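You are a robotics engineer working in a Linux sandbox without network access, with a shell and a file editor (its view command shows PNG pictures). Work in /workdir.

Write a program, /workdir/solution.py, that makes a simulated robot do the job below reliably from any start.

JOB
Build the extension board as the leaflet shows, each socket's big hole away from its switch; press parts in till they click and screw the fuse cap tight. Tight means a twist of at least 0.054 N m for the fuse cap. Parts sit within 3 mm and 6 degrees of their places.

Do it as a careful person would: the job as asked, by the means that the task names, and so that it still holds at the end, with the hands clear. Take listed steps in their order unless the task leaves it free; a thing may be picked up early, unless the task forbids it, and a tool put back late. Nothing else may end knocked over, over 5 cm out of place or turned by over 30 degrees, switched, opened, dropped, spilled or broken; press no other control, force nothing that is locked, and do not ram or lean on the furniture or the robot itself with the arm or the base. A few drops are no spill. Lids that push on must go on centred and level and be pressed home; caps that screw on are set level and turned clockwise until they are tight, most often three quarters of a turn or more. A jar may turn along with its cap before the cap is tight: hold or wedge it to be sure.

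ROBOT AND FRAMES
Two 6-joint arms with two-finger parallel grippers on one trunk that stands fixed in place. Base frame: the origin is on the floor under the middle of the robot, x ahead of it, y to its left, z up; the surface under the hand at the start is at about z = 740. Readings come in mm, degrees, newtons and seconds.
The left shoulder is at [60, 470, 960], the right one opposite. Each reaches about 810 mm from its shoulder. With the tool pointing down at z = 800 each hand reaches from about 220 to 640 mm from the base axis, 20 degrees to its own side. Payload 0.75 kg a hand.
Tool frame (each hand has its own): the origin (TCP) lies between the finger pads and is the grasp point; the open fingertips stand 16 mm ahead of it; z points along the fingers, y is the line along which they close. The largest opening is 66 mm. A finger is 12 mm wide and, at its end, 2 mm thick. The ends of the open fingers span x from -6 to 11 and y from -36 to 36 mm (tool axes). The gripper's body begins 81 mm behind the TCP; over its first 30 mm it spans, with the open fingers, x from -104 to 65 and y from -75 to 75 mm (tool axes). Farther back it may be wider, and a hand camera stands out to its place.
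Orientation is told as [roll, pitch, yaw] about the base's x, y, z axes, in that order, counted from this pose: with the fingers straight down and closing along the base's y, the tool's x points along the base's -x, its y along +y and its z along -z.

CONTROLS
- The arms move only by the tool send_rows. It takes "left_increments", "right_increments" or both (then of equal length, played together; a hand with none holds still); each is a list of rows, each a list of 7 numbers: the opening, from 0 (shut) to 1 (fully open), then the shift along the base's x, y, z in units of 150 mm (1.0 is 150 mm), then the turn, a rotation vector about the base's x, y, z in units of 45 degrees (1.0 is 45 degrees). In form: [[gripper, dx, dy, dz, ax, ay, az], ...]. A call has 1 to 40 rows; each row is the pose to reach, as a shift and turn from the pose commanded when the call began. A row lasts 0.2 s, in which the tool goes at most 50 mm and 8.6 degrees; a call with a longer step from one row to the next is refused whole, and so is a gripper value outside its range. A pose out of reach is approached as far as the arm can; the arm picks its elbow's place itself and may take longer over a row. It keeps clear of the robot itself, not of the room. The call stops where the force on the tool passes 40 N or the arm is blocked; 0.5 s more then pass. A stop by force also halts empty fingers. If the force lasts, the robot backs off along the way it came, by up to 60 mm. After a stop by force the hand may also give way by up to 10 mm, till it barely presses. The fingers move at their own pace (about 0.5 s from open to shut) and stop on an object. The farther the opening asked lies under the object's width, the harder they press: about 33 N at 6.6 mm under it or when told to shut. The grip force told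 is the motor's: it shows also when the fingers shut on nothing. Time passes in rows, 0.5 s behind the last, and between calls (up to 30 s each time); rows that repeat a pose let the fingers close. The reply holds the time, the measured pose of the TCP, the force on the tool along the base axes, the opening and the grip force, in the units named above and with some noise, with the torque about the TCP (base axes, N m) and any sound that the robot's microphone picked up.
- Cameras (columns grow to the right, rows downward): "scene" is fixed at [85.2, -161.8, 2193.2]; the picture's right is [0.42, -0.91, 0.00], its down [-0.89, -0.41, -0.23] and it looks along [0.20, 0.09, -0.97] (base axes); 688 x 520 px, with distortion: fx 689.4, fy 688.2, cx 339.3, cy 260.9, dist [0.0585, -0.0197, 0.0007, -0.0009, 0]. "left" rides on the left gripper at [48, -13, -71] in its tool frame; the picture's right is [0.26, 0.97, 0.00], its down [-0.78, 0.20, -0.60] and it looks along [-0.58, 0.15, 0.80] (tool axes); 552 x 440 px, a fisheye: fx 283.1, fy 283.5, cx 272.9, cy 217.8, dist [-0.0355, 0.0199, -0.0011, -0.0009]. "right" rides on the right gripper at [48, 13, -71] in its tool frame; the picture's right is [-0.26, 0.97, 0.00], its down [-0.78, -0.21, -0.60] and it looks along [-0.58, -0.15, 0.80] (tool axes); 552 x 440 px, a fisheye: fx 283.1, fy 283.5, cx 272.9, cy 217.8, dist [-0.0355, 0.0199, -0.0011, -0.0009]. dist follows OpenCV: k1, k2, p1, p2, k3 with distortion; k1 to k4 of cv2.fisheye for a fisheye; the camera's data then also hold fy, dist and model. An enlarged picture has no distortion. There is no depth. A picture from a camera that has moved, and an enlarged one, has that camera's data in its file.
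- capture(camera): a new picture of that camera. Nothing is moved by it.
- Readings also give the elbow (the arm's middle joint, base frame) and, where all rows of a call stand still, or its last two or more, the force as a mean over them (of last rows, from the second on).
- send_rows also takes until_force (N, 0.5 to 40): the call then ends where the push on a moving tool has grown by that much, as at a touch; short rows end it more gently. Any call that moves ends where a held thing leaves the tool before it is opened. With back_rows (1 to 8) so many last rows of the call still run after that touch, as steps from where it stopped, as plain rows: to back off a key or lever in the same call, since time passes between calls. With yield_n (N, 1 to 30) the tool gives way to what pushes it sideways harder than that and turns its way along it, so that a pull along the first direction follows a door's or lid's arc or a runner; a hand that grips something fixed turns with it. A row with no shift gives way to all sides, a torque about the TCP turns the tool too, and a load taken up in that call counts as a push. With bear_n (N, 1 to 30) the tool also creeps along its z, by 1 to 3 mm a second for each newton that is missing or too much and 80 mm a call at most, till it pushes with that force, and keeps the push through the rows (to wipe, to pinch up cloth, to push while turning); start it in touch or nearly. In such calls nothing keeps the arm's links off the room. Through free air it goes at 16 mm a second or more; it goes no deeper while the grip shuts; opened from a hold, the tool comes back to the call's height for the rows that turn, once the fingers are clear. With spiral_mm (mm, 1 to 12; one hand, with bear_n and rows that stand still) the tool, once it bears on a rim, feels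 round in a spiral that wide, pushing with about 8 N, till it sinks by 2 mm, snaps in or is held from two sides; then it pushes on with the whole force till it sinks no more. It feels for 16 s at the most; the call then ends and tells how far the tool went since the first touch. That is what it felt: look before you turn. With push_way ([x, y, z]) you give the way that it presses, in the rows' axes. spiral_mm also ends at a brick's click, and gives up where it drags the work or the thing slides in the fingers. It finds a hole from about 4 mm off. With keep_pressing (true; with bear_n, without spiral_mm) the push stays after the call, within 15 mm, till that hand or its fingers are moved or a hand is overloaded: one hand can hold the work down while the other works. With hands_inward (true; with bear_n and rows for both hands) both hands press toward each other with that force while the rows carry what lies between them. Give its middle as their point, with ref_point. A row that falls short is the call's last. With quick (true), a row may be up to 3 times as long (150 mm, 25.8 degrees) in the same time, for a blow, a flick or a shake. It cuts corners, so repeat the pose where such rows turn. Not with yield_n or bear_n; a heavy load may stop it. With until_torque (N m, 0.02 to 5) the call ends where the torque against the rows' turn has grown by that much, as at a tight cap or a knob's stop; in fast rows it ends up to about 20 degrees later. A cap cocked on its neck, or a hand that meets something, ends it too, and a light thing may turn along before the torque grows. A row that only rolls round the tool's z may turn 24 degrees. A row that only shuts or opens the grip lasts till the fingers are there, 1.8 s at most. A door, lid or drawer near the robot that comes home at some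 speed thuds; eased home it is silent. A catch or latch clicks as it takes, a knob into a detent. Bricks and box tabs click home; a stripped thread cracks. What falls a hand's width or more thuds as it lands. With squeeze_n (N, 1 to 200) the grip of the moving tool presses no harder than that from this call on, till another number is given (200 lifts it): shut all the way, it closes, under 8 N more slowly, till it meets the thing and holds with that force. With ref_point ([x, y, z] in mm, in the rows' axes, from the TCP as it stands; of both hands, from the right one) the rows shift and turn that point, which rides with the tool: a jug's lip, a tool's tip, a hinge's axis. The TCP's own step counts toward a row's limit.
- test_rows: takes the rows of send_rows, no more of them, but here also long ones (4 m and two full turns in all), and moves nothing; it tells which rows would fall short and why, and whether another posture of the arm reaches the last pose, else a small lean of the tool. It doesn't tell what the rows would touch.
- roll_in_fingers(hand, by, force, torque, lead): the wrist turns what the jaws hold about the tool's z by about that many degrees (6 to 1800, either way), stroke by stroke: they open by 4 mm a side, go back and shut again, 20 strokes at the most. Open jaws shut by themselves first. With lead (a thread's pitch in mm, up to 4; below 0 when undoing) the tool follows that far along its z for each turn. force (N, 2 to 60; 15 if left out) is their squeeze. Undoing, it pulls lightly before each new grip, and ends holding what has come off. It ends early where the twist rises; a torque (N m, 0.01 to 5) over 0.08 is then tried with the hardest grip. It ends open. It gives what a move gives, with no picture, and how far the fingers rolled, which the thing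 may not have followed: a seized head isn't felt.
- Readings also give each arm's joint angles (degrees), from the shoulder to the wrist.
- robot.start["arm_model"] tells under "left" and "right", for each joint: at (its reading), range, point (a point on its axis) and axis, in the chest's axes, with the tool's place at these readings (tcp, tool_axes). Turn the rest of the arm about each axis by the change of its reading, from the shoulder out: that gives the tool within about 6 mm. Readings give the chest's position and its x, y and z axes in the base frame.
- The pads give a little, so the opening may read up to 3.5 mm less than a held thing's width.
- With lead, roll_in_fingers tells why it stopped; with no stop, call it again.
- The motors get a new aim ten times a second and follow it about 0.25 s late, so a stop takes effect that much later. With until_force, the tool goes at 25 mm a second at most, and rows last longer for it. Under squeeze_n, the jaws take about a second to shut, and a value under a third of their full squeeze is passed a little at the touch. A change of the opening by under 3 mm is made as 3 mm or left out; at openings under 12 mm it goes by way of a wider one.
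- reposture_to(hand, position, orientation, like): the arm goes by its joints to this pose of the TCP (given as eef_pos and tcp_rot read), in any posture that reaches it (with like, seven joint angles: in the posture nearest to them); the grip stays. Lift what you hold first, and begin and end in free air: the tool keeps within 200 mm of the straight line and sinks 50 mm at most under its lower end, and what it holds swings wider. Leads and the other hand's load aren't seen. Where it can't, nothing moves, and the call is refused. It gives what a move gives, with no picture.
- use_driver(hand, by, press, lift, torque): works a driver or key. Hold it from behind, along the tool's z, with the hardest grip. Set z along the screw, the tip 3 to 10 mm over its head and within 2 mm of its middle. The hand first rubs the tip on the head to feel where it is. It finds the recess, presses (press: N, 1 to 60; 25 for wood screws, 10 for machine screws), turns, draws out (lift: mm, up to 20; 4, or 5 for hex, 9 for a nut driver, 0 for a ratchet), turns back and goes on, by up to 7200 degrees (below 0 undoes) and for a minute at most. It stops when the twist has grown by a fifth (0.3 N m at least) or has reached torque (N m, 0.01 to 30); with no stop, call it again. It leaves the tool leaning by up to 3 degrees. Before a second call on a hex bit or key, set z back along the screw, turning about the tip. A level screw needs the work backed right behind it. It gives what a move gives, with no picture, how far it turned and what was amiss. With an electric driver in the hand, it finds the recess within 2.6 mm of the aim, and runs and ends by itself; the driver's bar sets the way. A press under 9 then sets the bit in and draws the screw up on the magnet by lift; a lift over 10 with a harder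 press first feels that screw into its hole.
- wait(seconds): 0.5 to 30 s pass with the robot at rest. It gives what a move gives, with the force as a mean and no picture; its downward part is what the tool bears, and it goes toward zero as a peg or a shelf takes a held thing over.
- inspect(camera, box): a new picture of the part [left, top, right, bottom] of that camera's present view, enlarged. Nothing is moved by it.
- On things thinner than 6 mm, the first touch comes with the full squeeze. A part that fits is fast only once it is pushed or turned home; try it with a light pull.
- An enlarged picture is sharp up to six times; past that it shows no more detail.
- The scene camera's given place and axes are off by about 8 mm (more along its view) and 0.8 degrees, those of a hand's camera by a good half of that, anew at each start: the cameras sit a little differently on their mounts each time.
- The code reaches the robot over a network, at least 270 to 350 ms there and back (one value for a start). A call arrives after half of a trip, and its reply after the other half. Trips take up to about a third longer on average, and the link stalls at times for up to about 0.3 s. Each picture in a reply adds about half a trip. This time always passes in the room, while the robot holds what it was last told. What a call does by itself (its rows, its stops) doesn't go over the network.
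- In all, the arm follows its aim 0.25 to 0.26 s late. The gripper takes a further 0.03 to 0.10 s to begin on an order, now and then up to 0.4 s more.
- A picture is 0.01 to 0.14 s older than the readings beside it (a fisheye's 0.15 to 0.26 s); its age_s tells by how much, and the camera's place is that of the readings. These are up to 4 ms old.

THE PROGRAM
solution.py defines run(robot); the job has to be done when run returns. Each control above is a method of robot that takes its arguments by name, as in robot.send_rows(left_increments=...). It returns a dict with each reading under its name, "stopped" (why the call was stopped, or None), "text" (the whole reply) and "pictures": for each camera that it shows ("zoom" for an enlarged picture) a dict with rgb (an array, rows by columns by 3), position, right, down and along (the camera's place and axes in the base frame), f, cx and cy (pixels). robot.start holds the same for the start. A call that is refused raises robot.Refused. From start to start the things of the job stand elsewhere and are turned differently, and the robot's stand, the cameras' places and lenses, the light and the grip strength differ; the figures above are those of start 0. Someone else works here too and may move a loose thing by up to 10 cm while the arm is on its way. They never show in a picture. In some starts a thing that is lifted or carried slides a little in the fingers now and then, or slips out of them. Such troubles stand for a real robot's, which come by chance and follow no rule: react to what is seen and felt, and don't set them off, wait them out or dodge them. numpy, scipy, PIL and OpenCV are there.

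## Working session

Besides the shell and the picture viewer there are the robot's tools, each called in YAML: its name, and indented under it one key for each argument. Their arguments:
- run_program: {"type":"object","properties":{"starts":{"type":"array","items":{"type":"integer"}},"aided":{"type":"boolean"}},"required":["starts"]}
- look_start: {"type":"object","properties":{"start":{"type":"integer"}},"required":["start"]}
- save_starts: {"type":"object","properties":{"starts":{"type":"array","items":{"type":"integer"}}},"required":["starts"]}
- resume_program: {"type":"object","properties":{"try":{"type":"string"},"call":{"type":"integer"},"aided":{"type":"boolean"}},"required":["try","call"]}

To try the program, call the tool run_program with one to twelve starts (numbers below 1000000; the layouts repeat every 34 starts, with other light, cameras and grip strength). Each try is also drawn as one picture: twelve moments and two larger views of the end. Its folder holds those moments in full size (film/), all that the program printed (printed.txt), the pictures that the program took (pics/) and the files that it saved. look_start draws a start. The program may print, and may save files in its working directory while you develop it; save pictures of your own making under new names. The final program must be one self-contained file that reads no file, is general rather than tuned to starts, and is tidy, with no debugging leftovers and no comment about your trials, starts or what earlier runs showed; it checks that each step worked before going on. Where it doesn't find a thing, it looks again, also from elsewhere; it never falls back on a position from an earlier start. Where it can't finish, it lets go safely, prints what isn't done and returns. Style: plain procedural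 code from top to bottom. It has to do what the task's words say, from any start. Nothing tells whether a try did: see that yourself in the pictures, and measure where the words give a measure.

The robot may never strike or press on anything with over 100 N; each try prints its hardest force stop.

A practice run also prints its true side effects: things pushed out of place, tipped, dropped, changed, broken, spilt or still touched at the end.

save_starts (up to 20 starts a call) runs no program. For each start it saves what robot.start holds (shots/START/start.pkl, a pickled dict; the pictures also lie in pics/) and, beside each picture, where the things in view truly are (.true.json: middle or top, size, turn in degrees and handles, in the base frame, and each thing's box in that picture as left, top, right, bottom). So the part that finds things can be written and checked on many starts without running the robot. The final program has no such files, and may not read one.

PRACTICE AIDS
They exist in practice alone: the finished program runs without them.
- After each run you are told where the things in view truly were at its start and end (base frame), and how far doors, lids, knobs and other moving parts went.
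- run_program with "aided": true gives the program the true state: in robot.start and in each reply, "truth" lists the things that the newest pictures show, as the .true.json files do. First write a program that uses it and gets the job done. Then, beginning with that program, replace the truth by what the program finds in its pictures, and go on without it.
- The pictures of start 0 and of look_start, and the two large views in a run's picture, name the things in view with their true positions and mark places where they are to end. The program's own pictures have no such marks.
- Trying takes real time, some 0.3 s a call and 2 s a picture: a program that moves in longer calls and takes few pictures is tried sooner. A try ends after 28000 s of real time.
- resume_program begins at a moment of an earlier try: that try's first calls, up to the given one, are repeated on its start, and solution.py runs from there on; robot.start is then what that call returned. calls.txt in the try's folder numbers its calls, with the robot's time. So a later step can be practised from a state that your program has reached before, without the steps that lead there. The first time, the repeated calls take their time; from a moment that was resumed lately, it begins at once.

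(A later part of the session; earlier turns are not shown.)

```bash
cd /workdir && ls -la . src dev && wc -l src/*.py && cat build.sh && cat src/00_base.py src/10_shapes.py
```

```text
.:
total 148
drwxr-xr-x 11 agent agent  4096 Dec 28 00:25 .
drwxr-xr-x 22 root  root   4096 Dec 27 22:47 ..
drwxr-xr-x  2 agent agent  4096 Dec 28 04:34 __pycache__
-rwxr-xr-x  1 agent agent   112 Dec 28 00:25 build.sh
drwxr-xr-x  2 agent agent  4096 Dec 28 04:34 dev
-rw-r--r--  1 agent agent   666 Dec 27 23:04 mont.py
drwxr-xr-x  2 agent agent  4096 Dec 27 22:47 pics
drwxr-xr-x 64 agent agent  4096 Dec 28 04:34 runs
drwxr-xr-x 36 agent agent  4096 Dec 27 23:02 shots
-rw-r--r--  1 agent agent 95140 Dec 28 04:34 solution.py
drwxr-xr-x  2 agent agent  4096 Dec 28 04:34 src
drwxr-xr-x  2 agent agent  4096 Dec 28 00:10 src_old
drwxr-xr-x  3 agent agent  4096 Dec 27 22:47 start0
drwxr-xr-x  2 agent agent  4096 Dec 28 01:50 v

dev:
total 95908
drwxr-xr-x  2 agent agent    4096 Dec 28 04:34 .
drwxr-xr-x 11 agent agent    4096 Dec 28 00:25 ..
-rw-r--r--  1 agent agent 1527310 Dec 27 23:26 a1.pkl
-rw-r--r--  1 agent agent     833 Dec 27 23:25 a1.py
-rw-r--r--  1 agent agent    2246 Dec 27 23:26 a2.py
-rw-r--r--  1 agent agent    2208 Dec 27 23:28 a3.py
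-rw-r--r--  1 agent agent     750 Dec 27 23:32 a4.py
-rw-r--r--  1 agent agent    1102 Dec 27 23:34 a5.py
-rw-r--r--  1 agent agent     453 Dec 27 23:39 a6.py
-rw-r--r--  1 agent agent     579 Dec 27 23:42 a7.py
-rw-r--r--  1 agent agent     959 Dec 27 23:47 a8.py
-rw-r--r--  1 agent agent     342 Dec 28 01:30 a9.py
-rw-r--r--  1 agent agent     454 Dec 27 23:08 an1.py
-rw-r--r--  1 agent agent    1541 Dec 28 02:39 an2.py
-rw-r--r--  1 agent agent     945 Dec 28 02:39 an3.py
-rw-r--r--  1 agent agent     489 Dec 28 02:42 an4.py
-rw-r--r--  1 agent agent    2728 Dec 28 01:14 b1.py
-rw-r--r--  1 agent agent    1374 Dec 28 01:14 b2.py
-rw-r--r--  1 agent agent    1490 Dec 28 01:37 b3.py
-rw-r--r--  1 agent agent    2823 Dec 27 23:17 bundle.py
-rw-r--r--  1 agent agent    2377 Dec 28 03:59 bundle2.py
-rw-r--r--  1 agent agent     759 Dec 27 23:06 e1.py
-rw-r--r--  1 agent agent    1550 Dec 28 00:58 e10.py
-rw-r--r--  1 agent agent     466 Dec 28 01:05 e11.py
-rw-r--r--  1 agent agent      97 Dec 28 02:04 e12.py
-rw-r--r--  1 agent agent     925 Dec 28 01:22 e13.py
-rw-r--r--  1 agent agent    1375 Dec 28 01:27 e14.py
-rw-r--r--  1 agent agent    1269 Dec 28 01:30 e15.py
-rw-r--r--  1 agent agent    1158 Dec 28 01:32 e16.py
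-rw-r--r--  1 agent agent    1272 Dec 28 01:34 e17.py
-rw-r--r--  1 agent agent     902 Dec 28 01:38 e18.py
-rw-r--r--  1 agent agent     584 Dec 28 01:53 e19.py
-rw-r--r--  1 agent agent    1669 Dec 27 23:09 e2.py
-rw-r--r--  1 agent agent     889 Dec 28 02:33 e20.py
-rw-r--r--  1 agent agent     721 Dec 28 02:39 e21.py
-rw-r--r--  1 agent agent    1134 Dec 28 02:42 e22.py
-rw-r--r--  1 agent agent     366 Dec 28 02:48 e23.py
-rw-r--r--  1 agent agent     971 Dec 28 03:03 e24.py
-rw-r--r--  1 agent agent     196 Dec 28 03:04 e25.py
-rw-r--r--  1 agent agent     545 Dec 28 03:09 e26.py
-rw-r--r--  1 agent agent     292 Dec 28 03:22 e27.py
-rw-r--r--  1 agent agent     124 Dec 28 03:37 e28.py
-rw-r--r--  1 agent agent     250 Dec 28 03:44 e29.py
-rw-r--r--  1 agent agent    1947 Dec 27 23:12 e3.py
-rw-r--r--  1 agent agent    2312 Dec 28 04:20 e30.py
-rw-r--r--  1 agent agent     480 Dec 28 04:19 e31.py
-rw-r--r--  1 agent agent    2288 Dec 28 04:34 e32.py
-rw-r--r--  1 agent agent    1382 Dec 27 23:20 e4.py
-rw-r--r--  1 agent agent    1724 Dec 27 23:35 e5.py
-rw-r--r--  1 agent agent    1469 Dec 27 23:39 e6.py
-rw-r--r--  1 agent agent    1384 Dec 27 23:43 e7.py
-rw-r--r--  1 agent agent    1923 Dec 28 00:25 e8.py
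-rw-r--r--  1 agent agent     884 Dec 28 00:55 e9.py
-rw-r--r--  1 agent agent    2032 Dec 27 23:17 g1.py
-rw-r--r--  1 agent agent    4288 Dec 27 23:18 g2.py
-rw-r--r--  1 agent agent    2942 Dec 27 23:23 g3.py
-rw-r--r--  1 agent agent    2272 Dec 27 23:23 handeye.pkl
-rw-r--r--  1 agent agent    1277 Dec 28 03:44 ins.py
-rw-r--r--  1 agent agent    4739 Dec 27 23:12 kin0.py
-rw-r--r--  1 agent agent     764 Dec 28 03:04 poke.py
-rw-r--r--  1 agent agent     586 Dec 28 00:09 r1.py
-rw-r--r--  1 agent agent     650 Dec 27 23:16 t1.py
-rw-r--r--  1 agent agent     878 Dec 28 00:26 t10.py
-rw-r--r--  1 agent agent     690 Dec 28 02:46 t11.py
-rw-r--r--  1 agent agent     671 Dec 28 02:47 t12.py
-rw-r--r--  1 agent agent     280 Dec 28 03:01 t13.py
-rw-r--r--  1 agent agent     850 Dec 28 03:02 t14.py
-rw-r--r--  1 agent agent     610 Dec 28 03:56 t15.py
-rw-r--r--  1 agent agent     602 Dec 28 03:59 t16.py
-rw-r--r--  1 agent agent     691 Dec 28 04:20 t17.py
-rw-r--r--  1 agent agent     203 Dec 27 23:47 t2.py
-rw-r--r--  1 agent agent    1201 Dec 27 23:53 t3.py
-rw-r--r--  1 agent agent     649 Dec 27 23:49 t4.py
-rw-r--r--  1 agent agent     802 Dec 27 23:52 t5.py
-rw-r--r--  1 agent agent     250 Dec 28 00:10 t6.py
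-rw-r--r--  1 agent agent     719 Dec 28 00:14 t7.py
-rw-r--r--  1 agent agent     684 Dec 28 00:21 t8.py
-rw-r--r--  1 agent agent     370 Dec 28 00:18 t9.py
-rw-r--r--  1 agent agent    1575 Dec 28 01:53 tilt.py
-rw-r--r--  1 agent agent    2444 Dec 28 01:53 tracing.py
-rw-r--r--  1 agent agent    1266 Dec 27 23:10 util.py
-rw-r--r--  1 agent agent     316 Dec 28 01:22 v1.py
-rw-r--r--  1 agent agent    2841 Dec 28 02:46 vutil.py
-rw-r--r--  1 agent agent 8025024 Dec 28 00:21 world0.pkl
-rw-r--r--  1 agent agent 8025024 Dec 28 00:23 world1.pkl
-rw-r--r--  1 agent agent 8024814 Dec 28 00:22 world11.pkl
-rw-r--r--  1 agent agent 8025024 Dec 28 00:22 world14.pkl
-rw-r--r--  1 agent agent 8025024 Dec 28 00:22 world17.pkl
-rw-r--r--  1 agent agent 8024806 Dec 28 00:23 world24.pkl
-rw-r--r--  1 agent agent 8025024 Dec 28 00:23 world25.pkl
-rw-r--r--  1 agent agent 8025024 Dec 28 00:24 world31.pkl
-rw-r--r--  1 agent agent 8025024 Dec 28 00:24 world32.pkl
-rw-r--r--  1 agent agent 8025024 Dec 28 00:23 world4.pkl
-rw-r--r--  1 agent agent 8024811 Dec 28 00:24 world8.pkl
-rw-r--r--  1 agent agent 8025024 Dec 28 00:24 world9.pkl

src:
total 120
drwxr-xr-x  2 agent agent  4096 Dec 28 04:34 .
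drwxr-xr-x 11 agent agent  4096 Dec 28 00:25 ..
-rw-r--r--  1 agent agent  3158 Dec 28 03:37 00_base.py
-rw-r--r--  1 agent agent  3790 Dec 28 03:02 10_shapes.py
-rw-r--r--  1 agent agent  4605 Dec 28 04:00 15_parts.py
-rw-r--r--  1 agent agent 13257 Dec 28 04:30 20_vision.py
-rw-r--r--  1 agent agent  5686 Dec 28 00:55 30_arms.py
-rw-r--r--  1 agent agent  5044 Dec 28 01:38 40_looking.py
-rw-r--r--  1 agent agent 10604 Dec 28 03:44 45_finding.py
-rw-r--r--  1 agent agent  4578 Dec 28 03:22 50_clearance.py
-rw-r--r--  1 agent agent  6414 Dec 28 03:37 55_moving.py
-rw-r--r--  1 agent agent  3742 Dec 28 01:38 60_calibrating.py
-rw-r--r--  1 agent agent  8121 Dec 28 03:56 65_planning.py
-rw-r--r--  1 agent agent  1997 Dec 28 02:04 70_surveying.py
-rw-r--r--  1 agent agent  6194 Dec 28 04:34 75_handling.py
-rw-r--r--  1 agent agent 11941 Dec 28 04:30 80_inserting.py
  124 src/00_base.py
   86 src/10_shapes.py
   99 src/15_parts.py
  255 src/20_vision.py
  135 src/30_arms.py
  107 src/40_looking.py
  209 src/45_finding.py
   95 src/50_clearance.py
  135 src/55_moving.py
   70 src/60_calibrating.py
  141 src/65_planning.py
   37 src/70_surveying.py
  125 src/75_handling.py
  216 src/80_inserting.py
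 1834 total
#!/bin/bash
cd /workdir; cat src/[0-8]*.py dev/tracing.py "$@" > solution.py; python3 -m py_compile solution.py
"""Builds the extension board with two arms.

Every part is found by fitting a small solid model to enlarged pictures. The scene camera
gives the map of the table; the hand cameras guide each grasp and each insertion.
Lengths are in mm, angles in degrees, and poses are 4 x 4 matrices in the base frame.
"""
import cv2
import numpy as np
from scipy.linalg import block_diag
from scipy.spatial.transform import Rotation

cv2.setNumThreads(1)

DEG = np.pi / 180
TABLE = 740.0
HANDS = ("left", "right")
UP = np.array([0.0, 0.0, 1.0])


class Setback(Exception):
    """Something didn't go as planned: the hands are cleared and the table is looked over afresh."""


# ---------------------------------------------------------------- poses

def rot(vector):
    """Rotation matrix of a rotation vector in degrees."""
    return cv2.Rodrigues(np.asarray(vector, float) * DEG)[0]


def rotvec(R):
    return Rotation.from_matrix(R).as_rotvec() / DEG


def turn(axis, angle):
    """Rotation about one axis. Like the functions below it, it also takes whole arrays."""
    angle = np.asarray(angle) * DEG
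    R = np.zeros((*angle.shape, 3, 3))
    i, j = (axis + 1) % 3, (axis + 2) % 3
    R[..., axis, axis] = 1
    R[..., i, i] = R[..., j, j] = np.cos(angle)
    R[..., j, i] = np.sin(angle)
    R[..., i, j] = -R[..., j, i]
    return R


def rx(angle):
    return turn(0, angle)


def ry(angle):
    return turn(1, angle)


def rz(angle):
    return turn(2, angle)


def pose(R=np.eye(3), p=(0, 0, 0)):
    T = np.zeros((*np.broadcast_shapes(R.shape[:-2], np.shape(p)[:-1]), 4, 4))
    T[..., :3, :3], T[..., :3, 3], T[..., 3, 3] = R, p, 1
    return T


def at(x, y, z, yaw=0.0):
    return pose(rz(yaw), (x, y, z))


def inv(T):
    R = T[..., :3, :3].swapaxes(-1, -2)
    return pose(R, -(R @ T[..., :3, 3:])[..., 0])


def apply(T, points):
    return np.asarray(points, float) @ T[..., :3, :3].swapaxes(-1, -2) + (T[:, None, :3, 3] if T.ndim > 2 else T[:3, 3])


def shifted(T, shift):
    return pose(T[..., :3, :3], T[..., :3, 3] + shift)


def raised(T, height):
    return shifted(T, np.multiply.outer(height, UP))


def nudged(T, twist):
    """T shifted by twist[:3] and turned about its own origin by twist[3:], in base axes."""
    return pose(rot(twist[3:]) @ T[:3, :3], T[:3, 3] + twist[:3])


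def twist_to(A, B):
    """The twist that nudges A onto B."""
    return np.r_[B[:3, 3] - A[:3, 3], rotvec(B[:3, :3] @ A[:3, :3].T)]


def norm(vector):
    return float(np.linalg.norm(vector))


def angle_between(a, b):
    return np.arctan2(norm(np.cross(a, b)), np.dot(a, b)) / DEG


def wrap(angle):
    return (angle + 180) % 360 - 180


def heading(vector):
    vector = np.asarray(vector)
    return np.arctan2(vector[..., 1], vector[..., 0]) / DEG


def lever(offset):
    """Carries a twist about one point over to a point that lies at this offset from it."""
    L = np.eye(6)
    L[:3, 3:] = np.cross(np.eye(3), offset).T * DEG
    return L


def spread(shift, turn):
    """Covariance of a pose from the standard deviations of its shift and its turn."""
    return np.diag(np.r_[np.broadcast_to(shift, 3), np.broadcast_to(turn, 3)] ** 2.0)


# ---------------------------------------------------------------- solid models

NEAR = 12.0
COLOURS = {name: np.array(rgb, float) for name, rgb in {
    "table": (125, 125, 123), "white": (210, 205, 195), "ivory": (185, 181, 168), "floor": (150, 146, 134),
    "shade": (68, 67, 63), "clip": (165, 160, 147), "grey": (130, 130, 131), "dark": (45, 46, 46), "black": (28, 28, 28),
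    "steel": (170, 168, 165), "red": (175, 45, 36), "rocker": (155, 48, 42), "green": (52, 140, 65),
    "blue": (58, 110, 180), "orange": (195, 108, 38), "brass": (120, 92, 28), "wood": (150, 112, 68)}.items()}
OPPONENT = np.array([[0.58, 1.0, 0.6], [0.58, -1.0, 0.6], [0.58, 0.0, -1.2]], np.float32)


def rectangle(length, width, x=0.0, y=0.0, radius=0.0):
    corners = []
    for k, (sx, sy) in enumerate(((1, 1), (-1, 1), (-1, -1), (1, -1))):
        for angle in np.linspace(0, 90, 4 if radius > 2 else 2) if radius else (0,):
            corners.append((x + sx * (length / 2 - radius) + radius * np.cos((90 * k + angle) * DEG),
                            y + sy * (width / 2 - radius) + radius * np.sin((90 * k + angle) * DEG)))
    return np.array(corners)


def circle(diameter, x=0.0, y=0.0):
    angles = np.arange(24) * 15 * DEG
    return np.c_[np.cos(angles), np.sin(angles)] * diameter * 0.503 + (x, y)


def level(outline, z):
    return np.c_[outline, np.full(len(outline), z)]


def patch(outline, z, colour):
    """A printed mark: one face that looks upward. A face is (rings, colour, starts a surface)."""
    return [([level(outline, z + 0.1)], colour, True)]


def walls(low, high, colour):
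    """The faces between two rings; those that meet at a slight angle make one surface."""
    faces = []
    for k in range(len(low)):
        j = (k + 1) % len(low)
        corner = angle_between(low[k] - low[k - 1], low[j] - low[k]) > 35
        faces.append(([np.array([low[k], low[j], high[j], high[k]])], colour, corner or k == 0))
    return faces


def prism(outline, bottom, top, colour, holes=()):
    rings = [outline] + [hole[::-1] for hole in holes]
    faces = [([level(ring, top) for ring in rings], colour, True),
             ([level(ring[::-1], bottom) for ring in rings], colour, True)]
    for ring in rings:
        faces += walls(level(ring, bottom), level(ring, top), colour)
    return faces


def lathe(profile, x=0.0, y=0.0):
    """A round part from (diameter, height, colour of the face that ends there), going up its outside."""
    rings = [level(circle(diameter, x, y), z) for diameter, z, _ in profile]
    faces = [([rings[0][::-1]], profile[0][2], True), ([rings[-1]], profile[-1][2], True)]
    for low, high, (diameter, z, colour) in zip(rings, rings[1:], profile[1:]):
        if low[0, 2] == z:
            faces.append(([low, high[::-1]] if low[0, 0] > high[0, 0] else [high[::-1], low], colour, True))
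        else:
            faces += walls(low, high, colour)
    return faces


def placed(faces, T):
    return [([apply(T, ring) for ring in rings], colour, new) for rings, colour, new in faces]


def solid(faces):
    """Packs faces into the arrays that are drawn."""
    points, slices, normals, count = [], [], [], 0
    for rings, _, _ in faces:
        normal = np.cross(rings[0], np.roll(rings[0], -1, 0)).sum(0)
        normals.append(normal / norm(normal))
        slices.append([])
        for ring in rings:
            slices[-1].append(slice(count, count + len(ring)))
            points.append(ring)
            count += len(ring)
    return {"points": np.vstack(points), "rings": slices, "normals": np.array(normals),
            "starts": np.array([rings[0].start for rings in slices]),
            "colours": np.array([COLOURS[colour] for _, colour, _ in faces]),
            "surfaces": np.cumsum([new for _, _, new in faces]) - 1}
```

```bash
cd /workdir && cat src/15_parts.py src/20_vision.py
```

```text
# ---------------------------------------------------------------- the parts
# The board's frame has its origin under the middle of the shell, x along its length away from the
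# surge guard and y toward the sockets. Each part's frame has its origin under its middle.

COLUMNS = (-56, -4, 48, 100)
RAIL_PLACES = {"live rail": (-27, "red"), "neutral rail": (0, "dark"), "earth rail": (27, "green")}
SHELL_WALL = prism(rectangle(268, 112, radius=4.8), 0, 34, "ivory", [rectangle(260.3, 104.3)])


def shell_faces():
    faces = SHELL_WALL + prism(rectangle(260.8, 104.8), 0.5, 6, "floor")
    for y, colour in RAIL_PLACES.values():
        faces += patch(rectangle(168, 12, 20, y), 6, colour)
        for end in (1, -1):
            faces += prism(rectangle(3, 18.5, 20 + end * 102, y), 6, 13, "clip")
            for side in (1, -1):
                faces += prism(rectangle(14, 2.8, 20 + end * 93.7, y + side * 8), 6, 13, "clip")
    faces += prism(rectangle(30.7, 46.5, -108), 6, 11.6, "clip", [rectangle(25, 41, -108)])
    return faces + patch(rectangle(22, 36, -108), 6, "orange")


def rail_faces(colour):
    faces = prism(rectangle(200, 12), 0, 3.5, colour) + prism(rectangle(196, 7.7), 3.5, 15.3, colour)
    faces += patch(rectangle(188, 2.2), 15.3, "brass")
    for k in range(4):
        faces += prism(rectangle(9, 5.4, (k - 1.5) * 52), 15.3, 16, "brass")
    return faces


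def plate_holes(socket, switch, charger, holder, lamp):
    holes = [rectangle(*charger, -106, 24), circle(holder, -113, -30), circle(lamp, -86, -30)]
    for x in COLUMNS:
        holes += [rectangle(*socket, x, 24), rectangle(*switch, x, -30)]
    return holes


def module_faces(body, head, colour):
    """The edges are slightly rounded, so the boxes are drawn a trifle smaller than they are."""
    return (prism(rectangle(*np.subtract(body, 0.4)), 0.1, 16, "dark")
            + prism(rectangle(*np.subtract(head, 0.2), radius=1.1), 16, 27.9, colour))


def charger_faces():
    faces = module_faces((18, 40), (22, 45), "grey")
    for y in (9.5, -9.5):
        faces += patch(rectangle(7, 13.6, 0, y), 27.9, "white") + patch(rectangle(5.4, 12, 0, y), 28, "black")
    return faces


FUSE_IN_BLOCK = at(55, 0, 4)


def block_faces():
    return prism(rectangle(159.8, 35.8, radius=1.5), 0, 16, "wood",
                 [circle(11.4, -55), circle(15.2, 0), circle(8.3, 55)])


# Sections of a finger in the tool's frame: z, its span in x, and its span outward from the pad.
FINGER = np.array([(16, -2.2, 7.8, 0, 1.7), (-14, -13.4, 13.5, 3.1, 15.6), (-35, -30, 26, 4, 25),
                   (-80, -33, 28, 4, 30)])


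def finger_faces(opening):
    """The two fingers in the tool's frame, a little larger than they are."""
    faces = []
    for side in (1, -1):
        rings = []
        for z, x0, x1, y0, y1 in FINGER + (1, -1.2, 1.2, -0.8, 1):
            low, high = sorted((side * (opening / 2 + y0), side * (opening / 2 + y1)))
            rings.append(np.array([(x1, high, z), (x0, high, z), (x0, low, z), (x1, low, z)]))
        faces += [([rings[0]], "black", True)]
        for end, root in zip(rings, rings[1:]):
            faces += walls(root, end, "black")
    return faces


FACES = {
    "shell": shell_faces(),
    **{name: rail_faces(colour) for name, (_, colour) in RAIL_PLACES.items()},
    "surge guard": prism(rectangle(23.8, 39.8, radius=1.2), 0.1, 15.9, "orange"),
    "frame": prism(rectangle(268, 112, radius=4.5), 5, 11, "dark",
                   plate_holes((37, 41), (19, 26), (19, 41), 15, 11)),
    "charger": charger_faces(),
    "socket": module_faces((36, 40), (44, 45), "white") + patch(circle(8.3, 0, 11.7), 27.9, "black")
    + patch(circle(5.9, 9.5, -10.5), 27.9, "black") + patch(circle(5.9, -9.5, -10.5), 27.9, "black"),
    "switch": module_faces((18, 25), (22, 30), "white") + prism(rectangle(15.8, 23.8), 27.9, 28.9, "rocker"),
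    "holder": lathe([(11.6, 0, "dark"), (14, 1.2, "dark"), (14, 16, "dark"), (19.6, 16, "dark"), (19.6, 28, "dark"),
                     (12.1, 28, "dark"), (12.1, 36, "brass")]) + patch(circle(7), 36, "black"),
    "lamp": lathe([(8.2, 0, "dark"), (10, 1, "dark"), (10, 16, "dark"), (14, 16, "green"), (14, 28.4, "green"),
                   (11.1, 30, "green")]),
    "cover": prism(rectangle(268, 112, radius=4.8), 0, 10, "blue",
                   plate_holes((45.4, 46.4), (23.4, 31.4), (23.4, 46.4), 21, 15)),
    "fuse": prism(circle(6), 0, 32, "steel"),
    "cap": lathe([(22.3, 0, "dark"), (22.3, 22.3, "dark"), (20.4, 23.3, "dark")]),
    "block": block_faces(),
}
MODELS = {name: solid(faces) for name, faces in FACES.items()}


# ---------------------------------------------------------------- drawing and fitting models

def project(picture, points):
    """Pixels and depths of points in the base frame."""
    X = apply(inv(picture["pose"]), points)
    depth = np.maximum(X[..., 2], 1e-3)
    return picture["f"] * X[..., :2] / depth[..., None] + picture["centre"], X[..., 2]


def clip_near(ring):
    """The part of a polygon (camera frame) that lies in front of the camera."""
    ahead = ring[:, 2] > NEAR
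    if ahead.all() or not ahead.any():
        return ring[ahead]
    kept = []
    for a, b in zip(ring, np.roll(ring, -1, 0)):
        if a[2] > NEAR:
            kept.append(a)
        if (a[2] > NEAR) != (b[2] > NEAR):
            kept.append(a + (b - a) * (NEAR - a[2]) / (b[2] - a[2]))
    return np.array(kept)


def draw(picture, things, window):
    """Draws (model, pose) pairs: the inverse depth and the face number of each pixel.

    Also gives the colour, the thing and the surface of each face; face 0 is the background.
    """
    x0, y0, x1, y1 = window
    f, centre = picture["f"], picture["centre"] - (x0, y0)
    size = np.array([x1 - x0, y1 - y0])
    nearness = np.zeros(size[::-1], np.float32)
    faces = np.zeros(size[::-1], np.int32)
    ray_x, ray_y = ((np.arange(size[k], dtype=np.float32) - np.float32(centre[k])) / np.float32(f)
                    for k in (0, 1))
    colours, owners, surfaces = [COLOURS["table"][None]], [[-1]], [[-1]]
    first = 1
    for number, (model, T) in enumerate(things):
        M = inv(picture["pose"]) @ T
        X = apply(M, model["points"])
        normals = model["normals"] @ M[:3, :3].T
        starts = model["starts"]
        offsets = np.sum(normals * X[starts], 1)
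        pixels = f * X[:, :2] / np.maximum(X[:, 2:], NEAR) + centre
        low, high = np.minimum.reduceat(pixels, starts), np.maximum.reduceat(pixels, starts)
        cut = np.minimum.reduceat(X[:, 2], starts) <= NEAR
        shown = (offsets < -0.02) & (np.maximum.reduceat(X[:, 2], starts) > NEAR)
        shown &= cut | ((high > 0).all(1) & (low < size).all(1))
        for k in np.flatnonzero(shown):
            if cut[k]:
                rings = [clip_near(X[ring]) for ring in model["rings"][k]]
                rings = [f * ring[:, :2] / ring[:, 2:] + centre for ring in rings if len(ring)]
                low[k], high[k] = rings[0].min(0), rings[0].max(0)
            else:
                rings = [pixels[ring] for ring in model["rings"][k]]
            left, top = max(int(low[k, 0]), 0), max(int(low[k, 1]), 0)
            right, bottom = min(int(high[k, 0]) + 2, size[0]), min(int(high[k, 1]) + 2, size[1])
            if right <= left or bottom <= top:
                continue
            mask = np.zeros((bottom - top, right - left), np.uint8)
            cv2.fillPoly(mask, [np.rint((ring - (left, top)) * 16).astype(np.int32) for ring in rings],
                         1, shift=4)
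            a, b, c = (normals[k] / offsets[k]).astype(np.float32)
            plane = (a * ray_x[left:right] + c) + (b * ray_y[top:bottom, None])
            np.minimum(plane, np.float32(1 / max(X[model["rings"][k][0], 2].min(), NEAR)), out=plane)
            front = mask.view(bool) & (plane > nearness[top:bottom, left:right])
            np.copyto(nearness[top:bottom, left:right], plane, where=front)
            np.copyto(faces[top:bottom, left:right], first + k, where=front)
        light = 0.47 + 0.53 * np.maximum(model["normals"] @ T[2, :3], -0.3)
        colours.append(model["colours"] * light[:, None])
        owners.append(np.full(len(starts), number))
        surfaces.append(model["surfaces"] + first)
        first += len(starts)
    return nearness, faces, np.vstack(colours), np.concatenate(owners), np.concatenate(surfaces)


def model_edges(picture, model, T, others=(), margin=0, count=500):
    """Points on the edges of a model that the picture should show, given what hides them.

    Gives the points (model frame), the edges' normals in the picture and the colours on the
    side that each normal points away from and toward.
    """
    height, width = picture["rgb"].shape[:2]
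    pixels, depth = project(picture, apply(T, model["points"]))
    low, high = np.array([-margin, -margin]), np.array([width + margin, height + margin])
    if depth.min() > NEAR:
        low, high = np.maximum(low, pixels.min(0) - 8), np.minimum(high, pixels.max(0) + 8)
    if (high - low < 12).any() or depth.max() < NEAR:
        return None
    window = (*low.astype(int), *high.astype(int))
    nearness, faces, colours, owners, surfaces = draw(picture, [(model, T), *others], window)
    surface = surfaces[faces]
    border = np.zeros(surface.shape, bool)
    border[:, :-1] = surface[:, 1:] != surface[:, :-1]
    across = np.zeros(surface.shape, bool)
    across[:-1] = surface[1:] != surface[:-1]
    border |= across
    border[:5], border[-5:], border[:, :5], border[:, -5:] = False, False, False, False
    v, u = np.nonzero(border)
    v2, u2 = v + across[v, u], u + ~across[v, u]
    second = nearness[v2, u2] > nearness[v, u]
    v, v2, u, u2 = (np.where(second, b, a) for a, b in ((v, v2), (v2, v), (u, u2), (u2, u)))
    own = np.flatnonzero(owners[faces[v, u]] == 0)
    rng = np.random.default_rng(0)
    own = rng.permutation(own)[:4 * count]
    if len(own) < 10:
        return None
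    v, u, v2, u2 = v[own], u[own], v2[own], u2[own]
    dy, dx = (grid.ravel() for grid in np.mgrid[-4:5, -4:5])
    weights = np.exp(-(dx ** 2 + dy ** 2) / 10.0)
    patch = surface[v[:, None] + dy.clip(-3, 3), u[:, None] + dx.clip(-3, 3)]
    inner, outer = patch == surface[v, u][:, None], patch == surface[v2, u2][:, None]
    normals = ((outer * 1.0 - inner) * weights) @ np.c_[dx, dy]
    length = np.linalg.norm(normals, axis=1)
    normals /= length[:, None] + 1e-9
    sides = []
    for way in (-2, 2):
        sides.append(faces[np.rint(v + way * normals[:, 1]).astype(int),
                           np.rint(u + way * normals[:, 0]).astype(int)])
    inside, outside = colours[sides[0]], colours[sides[1]]
    contrast = np.linalg.norm(outside - inside, axis=1) / np.linalg.norm(outside + inside + 30, axis=1)
    keep = np.flatnonzero((length > 12) & (contrast > 0.07))
    if len(keep) < 10:
        return None
    direction = (heading(normals[keep]) // 20 % 9).astype(int)
    keep = keep[np.argsort(rng.random(len(keep)) * np.bincount(direction)[direction] ** 0.6)[:count]]
    rays = np.c_[(np.c_[u, v] + window[:2] - picture["centre"]) / picture["f"], np.ones(len(u))]
    points = apply(inv(T) @ picture["pose"], rays[keep] / nearness[v, u][keep, None])
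    return {"points": points, "normals": normals[keep], "inside": inside[keep], "outside": outside[keep],
            "faint": contrast[keep] < 0.2}


def sample(image, pixels):
    pixels = pixels.astype(np.float32)
    return cv2.remap(image, pixels[..., 0], pixels[..., 1], cv2.INTER_LINEAR,
                     borderMode=cv2.BORDER_REPLICATE)


def edge_strength(before, after, edges):
    """How much a step in colour is like the expected one, from 0 to 1. Light can reverse a faint one."""
    expected = (edges["outside"] - edges["inside"]) @ OPPONENT
    expected /= np.linalg.norm(expected, axis=1, keepdims=True)
    step = (after - before) @ OPPONENT
    along = np.einsum("nkc,nc->nk", step, expected.astype(np.float32))
    along = np.maximum(along, along * np.float32(-0.6 * edges["faint"][:, None]))
    size = np.linalg.norm(step, axis=2) + 1e-3
    relative = along * (along / size) ** 2 / ((before + after).mean(2) + 40)
    return relative / (relative + 0.06), along


def find_edges(picture, edges, pixels, reach):
    """The best matching edge along each normal: its offset in pixels and its strength."""
    steps = np.arange(-reach - 2, reach + 3)
    profile = sample(picture["smooth"], pixels[:, None] + edges["normals"][:, None] * steps[:, None])
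    strength, slope = edge_strength(profile[:, :-2], profile[:, 2:], edges)
    peak = (slope[:, 1:-1] >= slope[:, :-2]) & (slope[:, 1:-1] > slope[:, 2:])
    merit = strength[:, 1:-1] * peak * np.exp(-0.7 * (steps[2:-2] / reach) ** 2)
    best = merit.argmax(1)
    rows = np.arange(len(best))
    a, b, c = (slope[rows, best + k] for k in range(3))
    offset = best - reach + 0.5 * (a - c) / np.minimum(a - 2 * b + c, -1e-6)
    height, width = picture["rgb"].shape[:2]
    seen = ((pixels > 3) & (pixels < (width - 4, height - 4))).all(1) & (profile.sum(2).min(1) > 1)
    found = seen & (merit[rows, best] > 0.1)
    return np.where(found, offset, 99.0), np.where(found, strength[rows, best + 1], 0.0), seen


def pixel_motion(picture, T, points):
    """Pixels of model points, and how they move with a twist of the model."""
    arms = points @ T[:3, :3].T
    pixels, depth = project(picture, arms + T[:3, 3])
    axes = picture["pose"][:3, :3].T
    slopes = (pixels - picture["centre"]) / picture["f"]
    by_shift = (axes[:2] - slopes[:, :, None] * axes[2]) * (picture["f"] / depth)[:, None, None]
    return pixels, np.concatenate([by_shift, np.cross(arms[:, None], by_shift) * DEG], 2)


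def refine(picture, model, T, prior, covariance, others=(), reaches=(12, 6, 3)):
    """Moves a model onto its edges in the picture; the prior holds what they leave open.

    A seventh unknown lets the model swell by a tenth of a mm, so that a small part's size says
    little about its distance.
    """
    stiffness = np.linalg.inv(block_diag(covariance, 0.1 ** 2))
    for reach in reaches:
        edges = model_edges(picture, model, T, others)
        if edges is None:
            return None
        for cutoff in np.geomspace(reach + 1, reach / 2 + 0.5, 5):
            pixels, motion = pixel_motion(picture, T, edges["points"])
            offset, strength, seen = find_edges(picture, edges, pixels, reach)
            J = np.einsum("nk,nkj->nj", edges["normals"], motion)
            zoom, outward = np.linalg.norm(J[:, :3], axis=1), pixels - pixels.mean(0)
            J = np.c_[J, np.sum(edges["normals"] * outward, 1) * zoom / np.sqrt(outward.var(0).sum())]
            weight = strength * np.maximum(1 - (offset / cutoff) ** 2, 0) ** 2
            weight *= min(1, 60 / len(weight)) / ((0.2 * reach) ** 2 + (0.1 * zoom) ** 2)
            information = J.T @ (J * weight[:, None]) + stiffness
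            pull = J.T @ (weight * offset) + stiffness[:, :6] @ twist_to(T, prior)
            T = nudged(T, np.linalg.solve(information, pull)[:6])
    return {**judge(picture, edges, T), "covariance": np.linalg.inv(information)[:6, :6]}


def judge(picture, edges, T):
    """Scores a pose by the share of the model's edges that the picture shows right there."""
    pixels, depth = project(picture, apply(T, edges["points"]))
    offset, strength, seen = find_edges(picture, edges, pixels, 3)
    matched = (np.abs(offset) < np.hypot(1.4, 0.18 * picture["f"] / depth)) * np.minimum(strength / 0.35, 1)
    return {"pose": T, "score": matched.sum() / max(seen.sum(), 10), "edges": edges, "matched": matched}


def rough_poses(picture, model, prior, covariance, others=(), count=3):
    """Tries many poses out of the prior's spread and gives the few that match best."""
    edges = model_edges(picture, model, prior, others, margin=40, count=120)
    if edges is None:
        return []
    pixels, motion = pixel_motion(picture, prior, edges["points"])
    J = np.einsum("nk,nkj->nj", edges["normals"], motion)
    root = np.linalg.cholesky(covariance)
    _, sizes, axes = np.linalg.svd(J @ root / np.sqrt(len(J)), full_matrices=False)
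    basis = root @ axes.T
    rng = np.random.default_rng(0)
    blur = float(np.clip(np.prod(np.maximum(sizes[:3], 3)) ** (1 / 3) / 2.5, 2.5, 12))
    tries = rng.normal(size=(2000, 6)) * np.where(sizes > blur, 1.25, 0.5)
    height, width = picture["rgb"].shape[:2]
    for _ in range(3):
        moved = pixels[:, None] + np.einsum("nkj,hj->nhk", motion @ basis, tries)
        side = edges["normals"][:, None] * blur
        strength = edge_strength(sample(picture["smooth"], moved - side),
                                 sample(picture["smooth"], moved + side), edges)[0]
        seen = ((moved > 0) & (moved < (width, height))).all(2)
        merit = np.where(seen, strength, 0.2).mean(0) - 0.003 * (tries ** 2).sum(1)
        ranked = tries[np.argsort(-merit)]
        best = []
        while len(best) < 6 and len(ranked):
            best.append(ranked[0])
            ranked = ranked[np.linalg.norm((ranked - ranked[0]) * sizes, axis=1) > 1.5 * blur]
        jitter = rng.normal(size=(600, 6)) * np.minimum(0.7 * blur / (sizes + 1e-6), 0.7)
        jitter[:len(best)] = 0
        tries = np.resize(best, (600, 6)) + jitter
        blur = max(0.55 * blur, 2.0)
    return [nudged(prior, basis @ z) for z in best[:count]]


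def locate(picture, model, prior, covariance, others=(), good=0.8):
    """The pose of a model in a picture, near the prior; None if it is not in view."""
    fits = []
    for T in rough_poses(picture, model, prior, covariance, others):
        fit = refine(picture, model, T, prior, covariance, others)
        if fit:
            fits.append(fit)
            if fit["score"] > good:
                break
    return max(fits, key=lambda fit: fit["score"], default=None)
```

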